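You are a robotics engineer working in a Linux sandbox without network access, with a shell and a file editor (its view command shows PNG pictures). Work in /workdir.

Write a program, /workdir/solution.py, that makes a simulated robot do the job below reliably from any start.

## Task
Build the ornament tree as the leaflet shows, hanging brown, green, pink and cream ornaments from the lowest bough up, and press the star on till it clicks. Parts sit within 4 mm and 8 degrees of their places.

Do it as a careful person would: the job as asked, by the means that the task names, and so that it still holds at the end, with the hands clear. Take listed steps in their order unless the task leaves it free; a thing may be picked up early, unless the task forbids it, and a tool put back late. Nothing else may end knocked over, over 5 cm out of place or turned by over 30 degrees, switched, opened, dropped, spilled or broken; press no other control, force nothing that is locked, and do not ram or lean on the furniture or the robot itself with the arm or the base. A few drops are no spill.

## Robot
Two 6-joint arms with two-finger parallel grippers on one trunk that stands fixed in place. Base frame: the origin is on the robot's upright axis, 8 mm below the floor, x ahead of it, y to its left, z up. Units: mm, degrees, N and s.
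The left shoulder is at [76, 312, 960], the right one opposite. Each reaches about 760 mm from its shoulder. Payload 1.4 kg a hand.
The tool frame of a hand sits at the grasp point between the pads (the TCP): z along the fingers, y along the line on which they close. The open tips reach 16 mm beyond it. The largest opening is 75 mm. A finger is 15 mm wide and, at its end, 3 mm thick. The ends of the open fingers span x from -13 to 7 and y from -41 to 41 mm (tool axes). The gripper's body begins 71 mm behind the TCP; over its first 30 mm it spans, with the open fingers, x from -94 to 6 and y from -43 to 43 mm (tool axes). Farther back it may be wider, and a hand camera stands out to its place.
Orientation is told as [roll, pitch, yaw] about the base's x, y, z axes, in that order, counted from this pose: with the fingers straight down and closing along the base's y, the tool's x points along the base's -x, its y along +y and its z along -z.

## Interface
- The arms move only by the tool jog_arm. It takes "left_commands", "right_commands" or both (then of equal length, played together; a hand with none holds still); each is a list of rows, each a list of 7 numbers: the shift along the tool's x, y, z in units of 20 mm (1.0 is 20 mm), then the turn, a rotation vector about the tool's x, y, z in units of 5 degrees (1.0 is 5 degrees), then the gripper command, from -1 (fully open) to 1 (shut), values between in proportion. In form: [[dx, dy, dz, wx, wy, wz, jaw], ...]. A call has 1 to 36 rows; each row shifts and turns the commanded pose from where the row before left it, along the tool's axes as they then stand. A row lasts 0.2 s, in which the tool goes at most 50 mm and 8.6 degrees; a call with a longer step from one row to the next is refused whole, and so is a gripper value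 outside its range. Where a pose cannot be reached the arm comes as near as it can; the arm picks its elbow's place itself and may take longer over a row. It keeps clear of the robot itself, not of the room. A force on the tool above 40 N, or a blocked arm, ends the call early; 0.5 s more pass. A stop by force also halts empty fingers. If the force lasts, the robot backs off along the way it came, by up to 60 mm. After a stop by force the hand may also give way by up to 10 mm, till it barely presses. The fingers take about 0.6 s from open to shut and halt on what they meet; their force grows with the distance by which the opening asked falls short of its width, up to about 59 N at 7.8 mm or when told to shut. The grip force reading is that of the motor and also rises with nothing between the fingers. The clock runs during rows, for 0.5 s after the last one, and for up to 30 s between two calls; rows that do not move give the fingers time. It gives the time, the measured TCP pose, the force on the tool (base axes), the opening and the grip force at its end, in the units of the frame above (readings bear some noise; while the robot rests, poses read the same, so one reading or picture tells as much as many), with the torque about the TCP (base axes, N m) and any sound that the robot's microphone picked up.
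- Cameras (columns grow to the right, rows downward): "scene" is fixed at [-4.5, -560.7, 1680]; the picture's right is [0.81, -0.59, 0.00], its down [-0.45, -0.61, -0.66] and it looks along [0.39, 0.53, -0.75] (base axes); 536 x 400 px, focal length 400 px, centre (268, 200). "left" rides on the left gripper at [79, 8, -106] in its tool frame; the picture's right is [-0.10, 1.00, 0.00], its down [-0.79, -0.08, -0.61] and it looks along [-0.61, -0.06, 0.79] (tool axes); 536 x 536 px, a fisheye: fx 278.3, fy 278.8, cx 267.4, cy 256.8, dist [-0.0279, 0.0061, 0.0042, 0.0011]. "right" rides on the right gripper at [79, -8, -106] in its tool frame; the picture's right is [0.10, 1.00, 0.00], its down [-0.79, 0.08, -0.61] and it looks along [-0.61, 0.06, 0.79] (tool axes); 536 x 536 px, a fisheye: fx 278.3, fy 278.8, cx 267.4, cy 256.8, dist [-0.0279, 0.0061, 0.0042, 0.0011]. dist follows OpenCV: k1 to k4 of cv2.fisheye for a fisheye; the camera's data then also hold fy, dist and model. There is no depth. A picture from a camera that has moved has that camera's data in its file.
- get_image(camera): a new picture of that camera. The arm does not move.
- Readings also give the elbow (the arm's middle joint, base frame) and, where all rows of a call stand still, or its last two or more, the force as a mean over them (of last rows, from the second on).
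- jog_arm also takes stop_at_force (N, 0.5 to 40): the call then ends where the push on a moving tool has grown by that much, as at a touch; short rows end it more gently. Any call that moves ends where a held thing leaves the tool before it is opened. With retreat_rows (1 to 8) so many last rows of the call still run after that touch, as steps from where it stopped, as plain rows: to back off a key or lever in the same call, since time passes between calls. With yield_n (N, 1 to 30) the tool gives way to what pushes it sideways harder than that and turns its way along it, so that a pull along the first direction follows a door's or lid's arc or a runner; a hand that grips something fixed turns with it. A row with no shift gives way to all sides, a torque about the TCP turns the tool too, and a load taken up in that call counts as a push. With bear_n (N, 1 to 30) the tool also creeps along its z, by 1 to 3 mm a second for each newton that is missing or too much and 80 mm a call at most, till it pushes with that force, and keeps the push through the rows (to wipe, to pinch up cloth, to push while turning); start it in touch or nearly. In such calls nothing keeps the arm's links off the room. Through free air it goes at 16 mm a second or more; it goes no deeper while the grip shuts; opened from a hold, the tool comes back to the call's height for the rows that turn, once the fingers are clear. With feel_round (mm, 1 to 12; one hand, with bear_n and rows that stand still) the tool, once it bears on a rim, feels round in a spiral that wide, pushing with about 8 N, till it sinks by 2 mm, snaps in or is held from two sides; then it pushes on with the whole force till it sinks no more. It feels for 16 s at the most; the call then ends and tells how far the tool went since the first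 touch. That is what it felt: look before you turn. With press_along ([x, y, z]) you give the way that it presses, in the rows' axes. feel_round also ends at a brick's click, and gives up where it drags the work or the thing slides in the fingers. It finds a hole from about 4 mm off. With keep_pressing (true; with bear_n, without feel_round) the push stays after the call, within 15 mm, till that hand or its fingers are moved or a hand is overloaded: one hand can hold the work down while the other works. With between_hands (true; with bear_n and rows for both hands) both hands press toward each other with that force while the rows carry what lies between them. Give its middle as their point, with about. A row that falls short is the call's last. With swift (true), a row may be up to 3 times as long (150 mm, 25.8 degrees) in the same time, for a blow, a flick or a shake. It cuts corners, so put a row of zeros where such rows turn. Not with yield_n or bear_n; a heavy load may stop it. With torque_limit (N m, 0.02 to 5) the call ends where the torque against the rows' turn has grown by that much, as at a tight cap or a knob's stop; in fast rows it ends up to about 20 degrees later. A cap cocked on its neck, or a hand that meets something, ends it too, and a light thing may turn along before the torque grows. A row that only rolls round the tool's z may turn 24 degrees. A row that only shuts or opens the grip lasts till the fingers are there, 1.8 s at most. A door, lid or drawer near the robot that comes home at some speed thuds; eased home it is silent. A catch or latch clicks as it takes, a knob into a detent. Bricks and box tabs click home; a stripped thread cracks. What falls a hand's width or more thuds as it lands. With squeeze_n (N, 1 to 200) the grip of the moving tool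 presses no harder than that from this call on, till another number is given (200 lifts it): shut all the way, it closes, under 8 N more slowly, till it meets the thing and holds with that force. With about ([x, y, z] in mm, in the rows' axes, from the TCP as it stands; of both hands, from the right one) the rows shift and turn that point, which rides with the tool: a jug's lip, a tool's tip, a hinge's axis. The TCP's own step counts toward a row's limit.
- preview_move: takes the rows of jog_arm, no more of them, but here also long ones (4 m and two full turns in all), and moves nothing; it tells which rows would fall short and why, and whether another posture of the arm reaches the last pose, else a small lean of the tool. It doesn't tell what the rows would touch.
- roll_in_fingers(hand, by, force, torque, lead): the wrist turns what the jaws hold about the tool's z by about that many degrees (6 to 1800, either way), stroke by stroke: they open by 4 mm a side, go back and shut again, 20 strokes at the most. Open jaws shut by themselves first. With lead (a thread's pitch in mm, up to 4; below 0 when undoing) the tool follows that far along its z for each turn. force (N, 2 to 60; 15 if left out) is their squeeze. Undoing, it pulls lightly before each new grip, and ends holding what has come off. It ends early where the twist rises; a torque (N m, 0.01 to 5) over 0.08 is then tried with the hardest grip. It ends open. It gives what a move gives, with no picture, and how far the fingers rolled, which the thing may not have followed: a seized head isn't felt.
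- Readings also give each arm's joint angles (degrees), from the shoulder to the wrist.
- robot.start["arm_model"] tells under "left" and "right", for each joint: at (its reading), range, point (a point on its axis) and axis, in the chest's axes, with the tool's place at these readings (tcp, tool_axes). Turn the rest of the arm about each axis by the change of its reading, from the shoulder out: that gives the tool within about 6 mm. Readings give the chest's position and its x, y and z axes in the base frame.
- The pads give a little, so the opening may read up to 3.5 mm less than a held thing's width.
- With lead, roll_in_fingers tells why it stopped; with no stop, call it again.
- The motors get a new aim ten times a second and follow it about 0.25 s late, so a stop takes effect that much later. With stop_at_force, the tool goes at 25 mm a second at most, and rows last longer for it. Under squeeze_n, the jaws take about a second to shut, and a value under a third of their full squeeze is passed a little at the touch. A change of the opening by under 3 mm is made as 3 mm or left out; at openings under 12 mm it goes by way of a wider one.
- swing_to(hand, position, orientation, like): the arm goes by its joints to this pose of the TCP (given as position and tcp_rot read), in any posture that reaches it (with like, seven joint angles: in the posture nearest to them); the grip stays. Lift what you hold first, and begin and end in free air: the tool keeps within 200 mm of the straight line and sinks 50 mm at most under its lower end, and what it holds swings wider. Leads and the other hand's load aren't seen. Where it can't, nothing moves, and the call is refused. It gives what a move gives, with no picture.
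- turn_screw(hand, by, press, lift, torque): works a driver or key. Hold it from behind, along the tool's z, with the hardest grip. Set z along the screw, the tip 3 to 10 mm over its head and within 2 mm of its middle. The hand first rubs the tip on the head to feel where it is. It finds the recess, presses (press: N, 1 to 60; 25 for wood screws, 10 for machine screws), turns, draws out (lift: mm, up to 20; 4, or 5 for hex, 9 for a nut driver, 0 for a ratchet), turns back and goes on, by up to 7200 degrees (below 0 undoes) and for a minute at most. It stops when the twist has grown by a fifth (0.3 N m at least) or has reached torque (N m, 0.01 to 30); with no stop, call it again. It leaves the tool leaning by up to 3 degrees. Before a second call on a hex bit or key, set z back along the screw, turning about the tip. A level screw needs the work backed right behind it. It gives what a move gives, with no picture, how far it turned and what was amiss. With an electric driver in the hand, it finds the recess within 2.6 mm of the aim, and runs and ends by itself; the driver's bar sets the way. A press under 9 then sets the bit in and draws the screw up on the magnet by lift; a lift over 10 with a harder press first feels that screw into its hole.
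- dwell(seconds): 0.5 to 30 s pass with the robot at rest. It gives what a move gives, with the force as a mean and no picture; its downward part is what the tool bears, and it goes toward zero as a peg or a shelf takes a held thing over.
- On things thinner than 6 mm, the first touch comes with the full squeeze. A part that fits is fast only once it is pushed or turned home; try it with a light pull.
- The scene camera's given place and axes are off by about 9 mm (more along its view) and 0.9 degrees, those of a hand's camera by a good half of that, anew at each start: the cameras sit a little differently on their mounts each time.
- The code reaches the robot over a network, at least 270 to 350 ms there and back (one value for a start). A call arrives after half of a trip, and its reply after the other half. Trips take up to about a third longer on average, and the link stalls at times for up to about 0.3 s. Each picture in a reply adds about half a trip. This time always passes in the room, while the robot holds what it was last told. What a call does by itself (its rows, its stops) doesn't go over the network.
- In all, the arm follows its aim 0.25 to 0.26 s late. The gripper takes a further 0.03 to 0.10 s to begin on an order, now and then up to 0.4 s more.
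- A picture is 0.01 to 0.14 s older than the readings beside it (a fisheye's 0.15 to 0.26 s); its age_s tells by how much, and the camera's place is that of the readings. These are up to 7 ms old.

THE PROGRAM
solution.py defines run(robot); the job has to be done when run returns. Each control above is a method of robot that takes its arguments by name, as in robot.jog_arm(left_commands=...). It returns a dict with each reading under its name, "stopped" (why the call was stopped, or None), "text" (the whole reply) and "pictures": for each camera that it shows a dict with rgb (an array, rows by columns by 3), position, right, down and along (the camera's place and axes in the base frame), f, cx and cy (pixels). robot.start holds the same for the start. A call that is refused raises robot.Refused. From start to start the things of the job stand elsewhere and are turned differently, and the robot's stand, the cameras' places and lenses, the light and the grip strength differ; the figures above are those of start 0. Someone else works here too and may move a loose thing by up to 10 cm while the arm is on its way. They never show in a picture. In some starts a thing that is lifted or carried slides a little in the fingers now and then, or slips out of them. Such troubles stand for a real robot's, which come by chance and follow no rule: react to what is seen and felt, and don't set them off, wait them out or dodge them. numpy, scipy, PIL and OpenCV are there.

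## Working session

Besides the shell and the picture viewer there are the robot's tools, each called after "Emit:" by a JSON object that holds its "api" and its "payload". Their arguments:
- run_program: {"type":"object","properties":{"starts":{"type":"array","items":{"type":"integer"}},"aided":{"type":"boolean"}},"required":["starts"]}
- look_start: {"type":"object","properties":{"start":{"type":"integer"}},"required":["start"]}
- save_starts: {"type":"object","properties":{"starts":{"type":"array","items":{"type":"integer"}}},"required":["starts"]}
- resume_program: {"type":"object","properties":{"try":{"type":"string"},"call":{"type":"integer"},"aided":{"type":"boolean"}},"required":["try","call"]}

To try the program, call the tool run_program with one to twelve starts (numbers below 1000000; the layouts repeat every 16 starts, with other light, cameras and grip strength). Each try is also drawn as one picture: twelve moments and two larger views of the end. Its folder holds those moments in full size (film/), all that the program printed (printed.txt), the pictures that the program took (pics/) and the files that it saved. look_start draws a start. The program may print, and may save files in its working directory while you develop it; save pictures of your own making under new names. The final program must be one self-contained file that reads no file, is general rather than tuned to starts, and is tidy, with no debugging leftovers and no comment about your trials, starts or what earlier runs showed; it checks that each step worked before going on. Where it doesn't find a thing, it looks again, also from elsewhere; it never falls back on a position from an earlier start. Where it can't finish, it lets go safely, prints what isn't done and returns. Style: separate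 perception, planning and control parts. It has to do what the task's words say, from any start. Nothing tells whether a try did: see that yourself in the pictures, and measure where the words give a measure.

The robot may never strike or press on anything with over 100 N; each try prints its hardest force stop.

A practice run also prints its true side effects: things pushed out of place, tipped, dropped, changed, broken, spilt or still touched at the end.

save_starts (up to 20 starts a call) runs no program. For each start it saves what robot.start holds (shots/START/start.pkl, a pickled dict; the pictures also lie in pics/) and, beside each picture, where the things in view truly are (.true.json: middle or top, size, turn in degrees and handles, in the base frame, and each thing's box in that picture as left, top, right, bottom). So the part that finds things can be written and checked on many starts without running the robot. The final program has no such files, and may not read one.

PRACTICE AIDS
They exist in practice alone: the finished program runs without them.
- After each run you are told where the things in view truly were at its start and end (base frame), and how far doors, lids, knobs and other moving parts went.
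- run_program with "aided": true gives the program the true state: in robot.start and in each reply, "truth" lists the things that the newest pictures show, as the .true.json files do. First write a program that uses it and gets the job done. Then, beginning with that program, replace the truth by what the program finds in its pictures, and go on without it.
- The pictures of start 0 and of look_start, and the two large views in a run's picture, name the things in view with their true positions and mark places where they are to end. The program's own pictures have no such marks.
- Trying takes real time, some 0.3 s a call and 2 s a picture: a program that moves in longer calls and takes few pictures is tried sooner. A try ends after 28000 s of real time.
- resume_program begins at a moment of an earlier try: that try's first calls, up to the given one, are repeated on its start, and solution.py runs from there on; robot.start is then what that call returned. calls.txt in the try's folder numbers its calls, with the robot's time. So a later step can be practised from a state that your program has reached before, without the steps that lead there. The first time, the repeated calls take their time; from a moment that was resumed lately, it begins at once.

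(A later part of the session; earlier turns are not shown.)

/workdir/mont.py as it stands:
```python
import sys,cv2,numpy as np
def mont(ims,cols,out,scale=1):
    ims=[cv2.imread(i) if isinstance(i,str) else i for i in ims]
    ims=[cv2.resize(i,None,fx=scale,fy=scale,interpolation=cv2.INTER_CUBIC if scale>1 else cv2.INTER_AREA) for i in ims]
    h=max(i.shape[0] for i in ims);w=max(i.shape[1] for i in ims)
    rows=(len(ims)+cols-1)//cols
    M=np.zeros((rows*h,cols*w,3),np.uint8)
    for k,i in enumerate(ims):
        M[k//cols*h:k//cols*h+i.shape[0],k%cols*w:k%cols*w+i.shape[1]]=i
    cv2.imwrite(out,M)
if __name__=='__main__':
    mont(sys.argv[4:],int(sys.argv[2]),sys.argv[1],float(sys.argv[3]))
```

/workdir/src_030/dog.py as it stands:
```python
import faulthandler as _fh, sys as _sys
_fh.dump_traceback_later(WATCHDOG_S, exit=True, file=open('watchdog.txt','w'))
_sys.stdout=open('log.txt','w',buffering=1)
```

```bash
cd /workdir && wc src/*.py && cat mk.sh && cat dev.py && cat ed.py
```

```text
   270   1317  10252 src/a_core.py
   148    946   7758 src/b_cam.py
    57    169   3166 src/base.py
   166   1154   9824 src/c_cal.py
   211   1391  11265 src/d_fit.py
     3     11    163 src/dog.py
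    16     23   1043 src/e1.py
    26     75   1403 src/e2.py
    28     74   2166 src/e3.py
    14     39    691 src/e4.py
    15     23   1046 src/e5.py
    49    149   4197 src/e6.py
    15     78   1055 src/e7.py
    21     49   1169 src/e8.py
   157    992   7647 src/e_kit.py
   194   1176   9930 src/f_find.py
   244   1588  12984 src/g_world.py
   228   1517  12158 src/h_plan.py
   431   3204  25005 src/i_grasp.py
   123    527   5413 src/m_ctl.py
    72    325   3169 src/n_crew.py
   157    810   7776 src/o_scout.py
   369   1805  17683 src/p_job.py
    93    275   5663 src/x.py
    21    133   1838 src/x12.py
    17     53   1334 src/y1.py
    31     98   1984 src/y4.py
  3176  18001 167782 total
#!/bin/bash
# usage: mk.sh SECONDS file... ; builds a practice solution.py with a hard real-time watchdog
T=$1; shift
( sed "s/WATCHDOG_S/$T/" src/dog.py; cat "$@" ) > solution.py && python3 -m py_compile solution.py && date
import os
os.environ['OMP_NUM_THREADS']='1';os.environ['OPENBLAS_NUM_THREADS']='1'
import time,glob,pickle,json,sys
for _f in sorted(glob.glob('/workdir/src/[a-z]_*.py')): exec(compile(open(_f).read(),_f,'exec'))
np.set_printoptions(precision=2,suppress=True,linewidth=170)
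from mont import mont
def rpy_pose(p,r): return frame(p,Rotation.from_euler('xyz',r,degrees=True).as_matrix()@np.diag([-1.,1,-1]))
def mounts(s):
    d=pickle.load(open(f'/workdir/shots/{s}/start.pkl','rb'))
    return {h:inverse(rpy_pose(d[h+'_position'],d[h+'_tcp_rot']))@stated_camera(d['pictures'][h]) for h in HANDS}
def crop(p,c,half,scale,pts=None,flip=True,gain=1):
    u=p.project(np.asarray(c,float)) if len(c)==3 else np.asarray(c,float);s=-scale if flip else scale;W=round(2*half*scale)
    M=np.array([[s,0,W/2-s*u[0]],[0,s,W/2-s*u[1]]]);im=cv2.warpAffine(cv2.convertScaleAbs(p.rgb[...,::-1],alpha=gain),M,(W,W),flags=cv2.INTER_CUBIC)
    for k,P in enumerate(pts or []):
        P=np.atleast_2d(P);uv=p.project(P) if P.shape[-1]==3 else P
        for x in uv*s+M[:,2]:
            if abs(x).max()<1e4: cv2.circle(im,tuple(int(v) for v in np.round(x*4)),4,[(0,0,255),(255,255,0),(255,0,255),(0,255,0)][k%4],-1,cv2.LINE_AA,2)
    return im
def pics(path):
    out=[]
    for d in pickle.load(open(path,'rb')) if isinstance(path,str) else path:
        p=Picture.__new__(Picture);p.__dict__.update(d);out.append(p)
    return out
def ortho(p,origin,ax,ay,xr,yr,res=0.25,grid=10,gain=1):
    xs=np.arange(xr[0],xr[1],res);ys=np.arange(yr[1],yr[0],-res)
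    uv=p.project(np.asarray(origin,float)+xs[None,:,None]*ax+ys[:,None,None]*ay).astype(np.float32)
    im=cv2.remap(cv2.convertScaleAbs(p.rgb[...,::-1],alpha=gain),uv,None,cv2.INTER_CUBIC)
    if grid:
        for x in range(int(np.ceil(xr[0]/grid))*grid,int(xr[1]),grid):
            for y in range(int(np.ceil(yr[0]/grid))*grid,int(yr[1]),grid):
                cv2.circle(im,(int(round((x-xr[0])/res)),int(round((yr[1]-y)/res))),2 if x%(5*grid)==0 and y%(5*grid)==0 else 1,(0,0,255) if x==0 or y==0 else (255,255,0),-1)
    return im
def cal(s):
    P,E,L=pickle.load(open(f'/workdir/cal/{s}.pkl','rb'));return pics(P),{h:ArmModel(h,E[h]) for h in HANDS},L

def show(gs,p,half=None,size=300,c=None,gain=1.3):
    g=gs[0];c=g.pose[:3,3] if c is None else c;h=(half or 45)*278/norm(c-p.eye)
    return crop(p,c,h,size/2/h,[apply(g.pose,m[1]) for g in gs for m in visible_marks(g,gs,p)],gain=gain)
def truth(s):
    T={}
    for f in glob.glob(f'/workdir/shots/{s}/pics/*.true.json'):
        for t in json.load(open(f))['things']: T[(t['name'],*t['centre'])]=t
    return list(T.values())
def true_places(s,kind,T):
    t=truth(s);st=[x for x in t if 'stand' in x['name']][0];d=T[:3,3]-np.add(st['centre'],[0,0,112.5])
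    w=kind.name.split();return [(x['centre']+d,x['yaw'],x['tilt']) for x in t if all(a in x['name'].split() for a in w) and (kind is not TRUNK or 'turned' in x['name'])]
def world(s): return pickle.load(open(f'/workdir/cal/w{s}.pkl','rb'))
def edges(b):
    if b.cylinder: return apply(b.pose,circle(b.half[0],16)+b.half[2]*EZ)
    c=mirrored(b.half);return apply(b.pose,np.concatenate([np.linspace(p,q,30) for p,q in itertools.combinations(c,2) if (p!=q).sum()==1]))
def snapped(s):
    W=world(s)
    for p in W.loose:
        if p.kind.family=='bough' or angle(p.pose[:3,2],EZ)<8: p.pose=frame([*p.place[:2],W.height+18+{'bough':14,'bead':17.5,'trunk':32.5,'ornament':22}[p.kind.family]])@turn(EZ,bearing(p.pose[:3,0]))
    K={k.name:k for k in KIT}
    for p in W.loose: p.kind=K[p.kind.name]
    return W

KINDS={k.name:k for k in KIT}
def P(run,k): return pics(f'/workdir/runs/{run}/p{k}.pkl')[0]
def pairs(run):
    """(holder picture, other picture) taken one after the other"""
    n=len(glob.glob(f'/workdir/runs/{run}/p[0-9]*.pkl'));A=[P(run,k) for k in range(22,n)];k=0
    while k<len(A)-1:
        a,b=A[k],A[k+1]
        if a.load and not b.load and a.hand!=b.hand and norm(b.eye-a.tool[:3,3])<300 and angle(a.tool[:3,3]-b.eye,b.pose[:3,2])<60: yield a,b;k+=1
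        k+=1
def spot_of(a):
    if len(a.load)>2: return a.load[2]
    return inverse(a.load[1])[:3,3]*{'bough':EX,'trunk':EZ,'star':EZ}.get(KINDS[a.load[0]].family,0)
def survey_pics(run,n=18):
    A=[P(run,k) for k in range(n)]
    for p in A:
        for k in ('free','colours','likeness'): vars(p).pop(k,None)
    return A
def W_of(run,k):
    w=pickle.load(open(f'/workdir/runs/{run}/w{k}.pkl','rb'));W=World.__new__(World);W.stand=w['stand'];W.height=w['height'];W.mirages=[]
    mk=lambda ds:[Block(**d) for d in ds];W.fixtures,W.boards=map(mk,w['blocks']);W.table,W.leaflet=W.fixtures[:2]
    W.loose=[Part(KINDS[n],p) for n,p in w['loose']];W.stages=leaflet_stages();S=list(itertools.chain(*W.stages));W.built={}
    for n,p in w['built']: W.built[min((s for s in S if s.kind.name==n),key=lambda s:norm((s.way[-1]-p)[:3,3]))]=Part(KINDS[n],p)
    return W
def fingers(p): return np.concatenate([along_line(apply(p.tool,(FINGERTIP+p.opening/2*EY)*[1,s,1]),1.5)[0] for s in (1,-1)])
def marks(gs,p): return [apply(g.pose,m[1]) for g in gs for m in visible_marks(g,gs,p)]
_P=P
def P(run,k):
    p=_P(run,k)
    for n in ('free','colours','likeness'): vars(p).pop(n,None)
    if int(run[:3])<=18:
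        d=frame([1.2,0,-.7]);p.tool=p.tool@d
        if getattr(p,'load',None): p.load=(p.load[0],inverse(d)@p.load[1],*p.load[2:])
    return p
def aims(run):
    """(a,b,world) for pairs at the tree"""
    Ws=[W_of(run,k) for k in range(1,18) if os.path.exists(f'/workdir/runs/{run}/w{k}.pkl')];lvl=0
    for a,b in pairs(run):
        kind=KINDS[a.load[0]];p=a.tool@a.load[1]
        if kind.family=='ornament':
            lvl=ORNAMENTS.index(kind)+1;k=4*lvl-2
            if len(Ws)<k: continue
            if len(Ws)>k and norm(Ws[k].tree[-1].place-p[:3,3])>70: k+=1
            W=Ws[k-1];s=min(W.stages[3*lvl-1],key=lambda s:norm((W.stand@s.way[0]-p)[:3,3]))
            if norm(apply(W.stand@s.way[0],42*EZ)-apply(p,42*EZ))<30: yield a,b,W,s
        else:
            k={'trunk':0,'bead':4*lvl,'bough':4*lvl+1,'star':16}[kind.family];W=copy.copy(Ws[min(max(k,1),len(Ws))-1])
            if not k: W.built={}
            if norm((p-W.stand)[:2,3])<15 and p[2,3]-W.stand[2,3]<90: yield a,b,W,None
def models_of(run):
    M={}
    for k in range(24,200):
        p=P(run,k);M[p.hand]=ArmModel(p.hand,p.errors)
        if len(M)==2: return [M[h] for h in HANDS]
def sub(f,a,b,n=1):
    f='/workdir/src/'+f.removeprefix('src/').removesuffix('.py')+'.py';s=open(f).read();assert a in s,(f,a);open(f,'w').write(s.replace(a,b,n))
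def between(f,a,b,new):
    f='/workdir/src/'+f.removeprefix('src/').removesuffix('.py')+'.py';s=open(f).read();i=s.index(a);j=s.index(b,i+1) if b else len(s);open(f,'w').write(s[:i]+new+s[j:])
```

```bash
cd /workdir && diff -ru src_030 src
```

```text
diff -ru src_030/e_kit.py src/e_kit.py
--- src_030/e_kit.py	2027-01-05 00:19:31.313696707 +0000
+++ src/e_kit.py	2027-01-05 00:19:36.336434852 +0000
@@ -40,6 +40,10 @@
     return Block(frame([0, 0, (low + high) / 2]), np.subtract([radius, radius, (high - low) / 2], rounding), rounding, True)
 
 
+def widened(blocks, by):
+    return [replace(block, radius=block.radius + by) for block in blocks]
+
+
 def spread_out(points, count):
     chosen, away = [], norm(points)
     for _ in range(count):
diff -ru src_030/g_world.py src/g_world.py
--- src_030/g_world.py	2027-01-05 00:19:31.314483918 +0000
+++ src/g_world.py	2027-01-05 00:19:36.336934742 +0000
@@ -115,7 +115,7 @@
 
     def suspects(self, kind, pictures, count):
         """(merit, part) for what might be parts of a kind that are not known yet, the likeliest first."""
-        taken = [replace(block, radius=block.radius + 3) for part in self.loose + self.tree for block in part.blocks]
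+        taken = widened((block for part in self.loose + self.tree for block in part.blocks), 3)
         taken += [drum(92 if kind is TRUNK else 14, -POST - DISC, 0).carried(self.stand), replace(self.leaflet, radius=25)]
         found = find_parts(kind, pictures, self.table, self.floors(kind), taken, 6 if kind.family == "bough" else count)
         parts = [(merit, Part(kind, guess.pose)) for merit, guess in found]
@@ -208,6 +208,24 @@
                 self.stand, self.built[step].pose = self.stand @ turn(EZ, swivel - play), place @ turn(EZ, play)
         return step in self.built
 
+    @property
+    def boughs(self):
+        return [part for part in self.tree if part.kind.family == "bough"]
+
+    def swivels(self, square):
+        """By how much each bough on the tree is turned from lying along or across a bearing."""
+        return [wrap(bearing(limb.pose[:3, 0]) - square, 90) for limb in self.boughs]
+
+    def square_bearing(self):
+        """The bearing of the post's faces, which the boughs tell better than the post itself."""
+        rough = bearing(self.stand[:3, 0])
+        return rough + np.median(self.swivels(rough))
+
+    def askew(self, square, tolerance):
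+        """(bough, swivel), from the lowest up, for those whose play on the post takes their hooks too far aside."""
+        return [(limb, swivel) for limb, swivel in zip(self.boughs, self.swivels(square))
+                if np.degrees(tolerance / limb.kind.shape.wires[0][1, 0]) < abs(swivel) < 2 * PLAY]
+
     def bed(self, part):
         """What a loose part lies on, reckoned from the part itself."""
         level = part.kind.lowest(part.pose)
diff -ru src_030/h_plan.py src/h_plan.py
--- src_030/h_plan.py	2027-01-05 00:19:31.313720577 +0000
+++ src/h_plan.py	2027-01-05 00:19:36.337138343 +0000
@@ -144,9 +144,9 @@
         if self.free(*self.ends):
             return self.ends
         trees = [[[end]] for end in self.ends]
-        for step in range(1500):
+        for step in range(1800):
             own, other = trees[step % 2], trees[1 - step % 2]
-            self.margin = np.interp(step, [200, 800], [MARGIN, MARGIN / 3])
+            self.margin = np.interp(step, [200, 800, 1300], [MARGIN, MARGIN / 3, MARGIN / 7])
             aim = self.venture(own)
             if np.isnan(aim).any():
                 continue
diff -ru src_030/i_grasp.py src/i_grasp.py
--- src_030/i_grasp.py	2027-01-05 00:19:31.314497568 +0000
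+++ src/i_grasp.py	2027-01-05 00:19:36.337926564 +0000
@@ -8,6 +8,8 @@
 FORK = 12
 # Where the forearm is, is less well known than where the hand is.
 PADDING = 12.0
+# The room that a hand keeps from the tree if it can: a bough swivels at the lightest touch.
+BERTH = 6.0
 HOVER = 12.0
 APPROACH = 45.0
 WIGGLE = 4.0
@@ -46,6 +48,10 @@
     return least
 
 
+def breadth(limb, along):
+    return np.interp(abs(along), [16, limb.shape.wires[0][0, 0]], [25, 13])
+
+
 @cache
 def grasps_for(kind):
     """Random grasps of a kind of part, in which the hand touches it only with the pads."""
@@ -58,7 +64,7 @@
         spot[:, 0] = random.uniform(8 - length, length - 8, count) * np.where(askew, 1, random.random(count))
         spin = random.choice([0, 180], count)
         slant = askew * random.uniform(-40, 40, count) + flat * random.choice([-90, 90], count)
-        across, lean = np.interp(abs(spot[:, 0]), [16, length], [25, 13]), np.radians(abs(slant))
+        across, lean = breadth(kind, spot[:, 0]), np.radians(abs(slant))
         width = across * np.cos(lean) + 12 * np.sin(lean)
         # A slanted grip holds two opposite edges, of which one lies deeper between the fingers.
         stagger = askew * abs(across * np.sin(lean) - 12 * np.cos(lean))
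@@ -235,19 +241,20 @@
         """For each grasp, the merit of taking the part along a route and letting go of it."""
         way = self.anchors[route.step] @ route.way
         dense = np.concatenate([way[:1]] + [straight(a, b, 25) for a, b in itertools.pairwise(way)])[::-1]
-        wanted, cost = grasps.placing > -np.inf, route.cost - grasps.placing
+        wanted, cost, berth = grasps.placing > -np.inf, route.cost - grasps.placing, 0
         if self.kind is STAR:
             pressing = model.solve(way[-1] @ grasps.tool)
             wanted &= model.slack(pressing + STAR_PUSHES[-1] * model.give(pressing)) > 3 * strict
         elif self.kind.family == "ornament":
             wanted &= gaps(carried_spheres(dense, self.kind.spheres[:1]), self.blocks).min() > -5
+            berth = max(BERTH - self.leeway, 0)
         else:
             dense = np.concatenate([dense, way[1] @ turn(EZ, [WIGGLE, -WIGGLE])])
             rocked = way[1] @ turn(CORNERS, 6) @ grasps.tool[wanted, None]
             cost[wanted] += np.mean(model.slack(model.solve(rocked)) < 3, -1) * 4
         leaving = withdrawn(way[-1] @ grasps.tool, [0, 15, 30, APPROACH])
         legs = [(dense @ grasps.tool[:, None], grasps.width, self.blocks),
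-                (leaving, grasps.width + SPARE, self.blocks + Part(self.kind, way[-1]).blocks)]
+                (leaving, grasps.width + SPARE, widened(self.blocks, berth) + Part(self.kind, way[-1]).blocks)]
         return ease(model, legs, wanted, strict) - cost
 
     def placeable(self, model):
@@ -390,6 +397,22 @@
     return merit.max(), tools[merit.argmax(), ::2], shifts[merit.argmax()]
 
 
+def nudging(model, limb, swivel, blocks, random, count=8000):
+    """(merit, tool poses): how a fingertip comes up to the side of a bough on the tree and pushes it back by its swivel."""
+    length, sense, opening = limb.kind.shape.wires[0][0, 0], -np.sign(swivel), np.full(count, FORK)
+    ends = limb.pose @ turn(EZ, -swivel) @ random.choice(limb.kind.alike, count)
+    out, low, pitch, roll, spin = random.uniform([0.5, 0, -110, -80, -115], [0.9, 6, 0, 80, 115], (count, 5)).T
+    tips, way = (ends @ frame(np.outer(out * length, EX) - np.outer(low, EZ)))[:, :3, 3], sense * ends[:, :3, 1]
+    tools = frame(tips) @ tool_axes(bearing(tips - model.base[:3, 3]), pitch, roll) @ turn(EZ, spin) @ frame(-16 * EZ)
+    edges = np.linspace(FINGER[:3], FINGER[1:4], 8).reshape(-1, 3) + FORK / 2 * EY
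+    x, y, z = apply(inverse(ends) @ tools, np.vstack([edges, edges * [1, -1, 1]])).T
+    overlap = np.where(abs(z) < 5.5, sense * y + breadth(limb.kind, x) / 2, -FAR).max(0)
+    tools = frame(-(overlap[:, None] + [APPROACH, 30, 15, 0])[..., None] * way[:, None]) @ tools[:, None]
+    merit = ease(model, [(tools, opening, widened(blocks, BERTH)), (tools[:, :3], opening, limb.blocks)], overlap > 5)
+    merit += 3 * out + 2 * np.sum(tools[:, 0, :3, 2] * way, -1)
+    return merit.max(), tools[merit.argmax(), [0, 2, 3]]
+
+
 def unloading(model, load, opening, blocks, table, random, count=6000):
     """A tool pose in which a held part all but rests on a free spot of the table."""
     kind = load.kind
diff -ru src_030/p_job.py src/p_job.py
--- src_030/p_job.py	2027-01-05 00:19:31.314582738 +0000
+++ src/p_job.py	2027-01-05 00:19:36.338583925 +0000
@@ -5,6 +5,8 @@
 # The costs of the makeshifts that plans may resort to, one after the other.
 LEEWAYS = (0, 3, 6)
 PATIENCE = 12
+# How far a part may sit from its place.
+TOLERANCE = 4.0
 
 
 class Builder(Scout):
@@ -179,11 +181,12 @@
 
     def thread(self, arm, seat):
         """Lets a part down the post, as far as the arm can, in a hold too loose to jam: a bough just rests on the lower finger."""
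-        way = straight(arm.tool, raised(seat, 4), 6)
+        flat = arm.load.kind.family == "bough"
+        way = straight(arm.tool, raised(seat, -1 if flat else 4), 6)
         way = way[np.minimum.accumulate(arm.model.slack(arm.model.solve(way))) > 1]
         self.make_room(arm, np.vstack([arm.joints, arm.model.solve(way)]))
-        kind, arm.load = arm.load.kind, None
-        if kind.family == "bough":
+        arm.load = None
+        if flat:
             arm.open_to(arm.opening + 8)
         for easing in (0, 4, 4):
             way = way[way[:, 2, 3] < arm.tool[2, 3] - 2 * easing]
@@ -276,6 +279,34 @@
         if not self.confirm(self.tried):
             raise Setback(f"the {steps[0].kind.name} is not in its place")
 
+    def nudge(self, limb, swivel):
+        """Pushes a bough on the tree back by its swivel, if a hand can get at it."""
+        world = self.world
+        blocks = [block for block in world.blocks() if norm(block.pose[:3, 3] - limb.place) > limb.kind.height / 2 or block.cylinder]
+        plans = [(*nudging(arm.model, limb, swivel, blocks, self.random), arm) for arm in self.arms]
+        merit, tools, arm = max(plans, key=lambda plan: plan[0])
+        if merit > -np.inf:
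+            arm.open_to(FORK)
+            self.go(arm, arm.model.solve(tools[0]))
+            picture = arm.picture()
+            tree = best_fit([replace(world.tree_guess(), spread=(4, 4, 3, 0.2, 0.2, 0.2))], [picture], 8, EXACT)
+            if tree.merit < FAINT:
+                raise Setback("the tree is not to be seen")
+            start, near, end = tree.pose @ inverse(world.stand) @ tools
+            arm.move(near, step=5)
+            arm.move(end, step=2)
+            arm.move(start, touching=True)
+
+    def straighten(self):
+        """Squares the boughs that have swivelled on the post; each takes those above it along, so the lowest goes first."""
+        square = self.world.square_bearing()
+        for _ in range(8):
+            if askew := self.world.askew(square, 0.6 * TOLERANCE):
+                persist(lambda _: self.nudge(*askew[0]))
+                persist(lambda _: self.review())
+        if askew := self.world.askew(square, TOLERANCE):
+            raise Setback(f"the {askew[0][0].kind.name} does not lie square")
+
     def choose_turn(self):
         """Settles which way round the boughs go on the square post."""
         world, models = self.world, [arm.model for arm in self.arms]
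@@ -302,6 +333,9 @@
                 for stage in stages:
                     persist(partial(self.complete, stage))
                 persist(lambda _: self.review())
+                self.straighten()
+        if any(map(self.undone, stages)):
+            raise Setback("the ornaments do not stay on")
 
     def stand_clear(self, _):
         if self.holder:
@@ -325,11 +359,11 @@
     builder, stages = Builder(robot), leaflet_stages()
     try:
         builder.build(stages)
+        print("The tree is complete.")
     except Setback as setback:
-        print(f"Giving up: {setback}.")
+        undone = [step.kind.name for stage in stages for step in builder.undone(stage)]
+        print(f"Giving up: {setback}. Not done: {', '.join(undone) or 'checking and squaring the finished tree'}.")
     try:
         persist(builder.stand_clear)
     except Setback as setback:
         print(f"The hands are not clear: {setback}.")
-    undone = [step.kind.name for stage in stages for step in builder.undone(stage)]
-    print(f"Not done: {', '.join(undone)}." if undone else "The tree is complete.")
```

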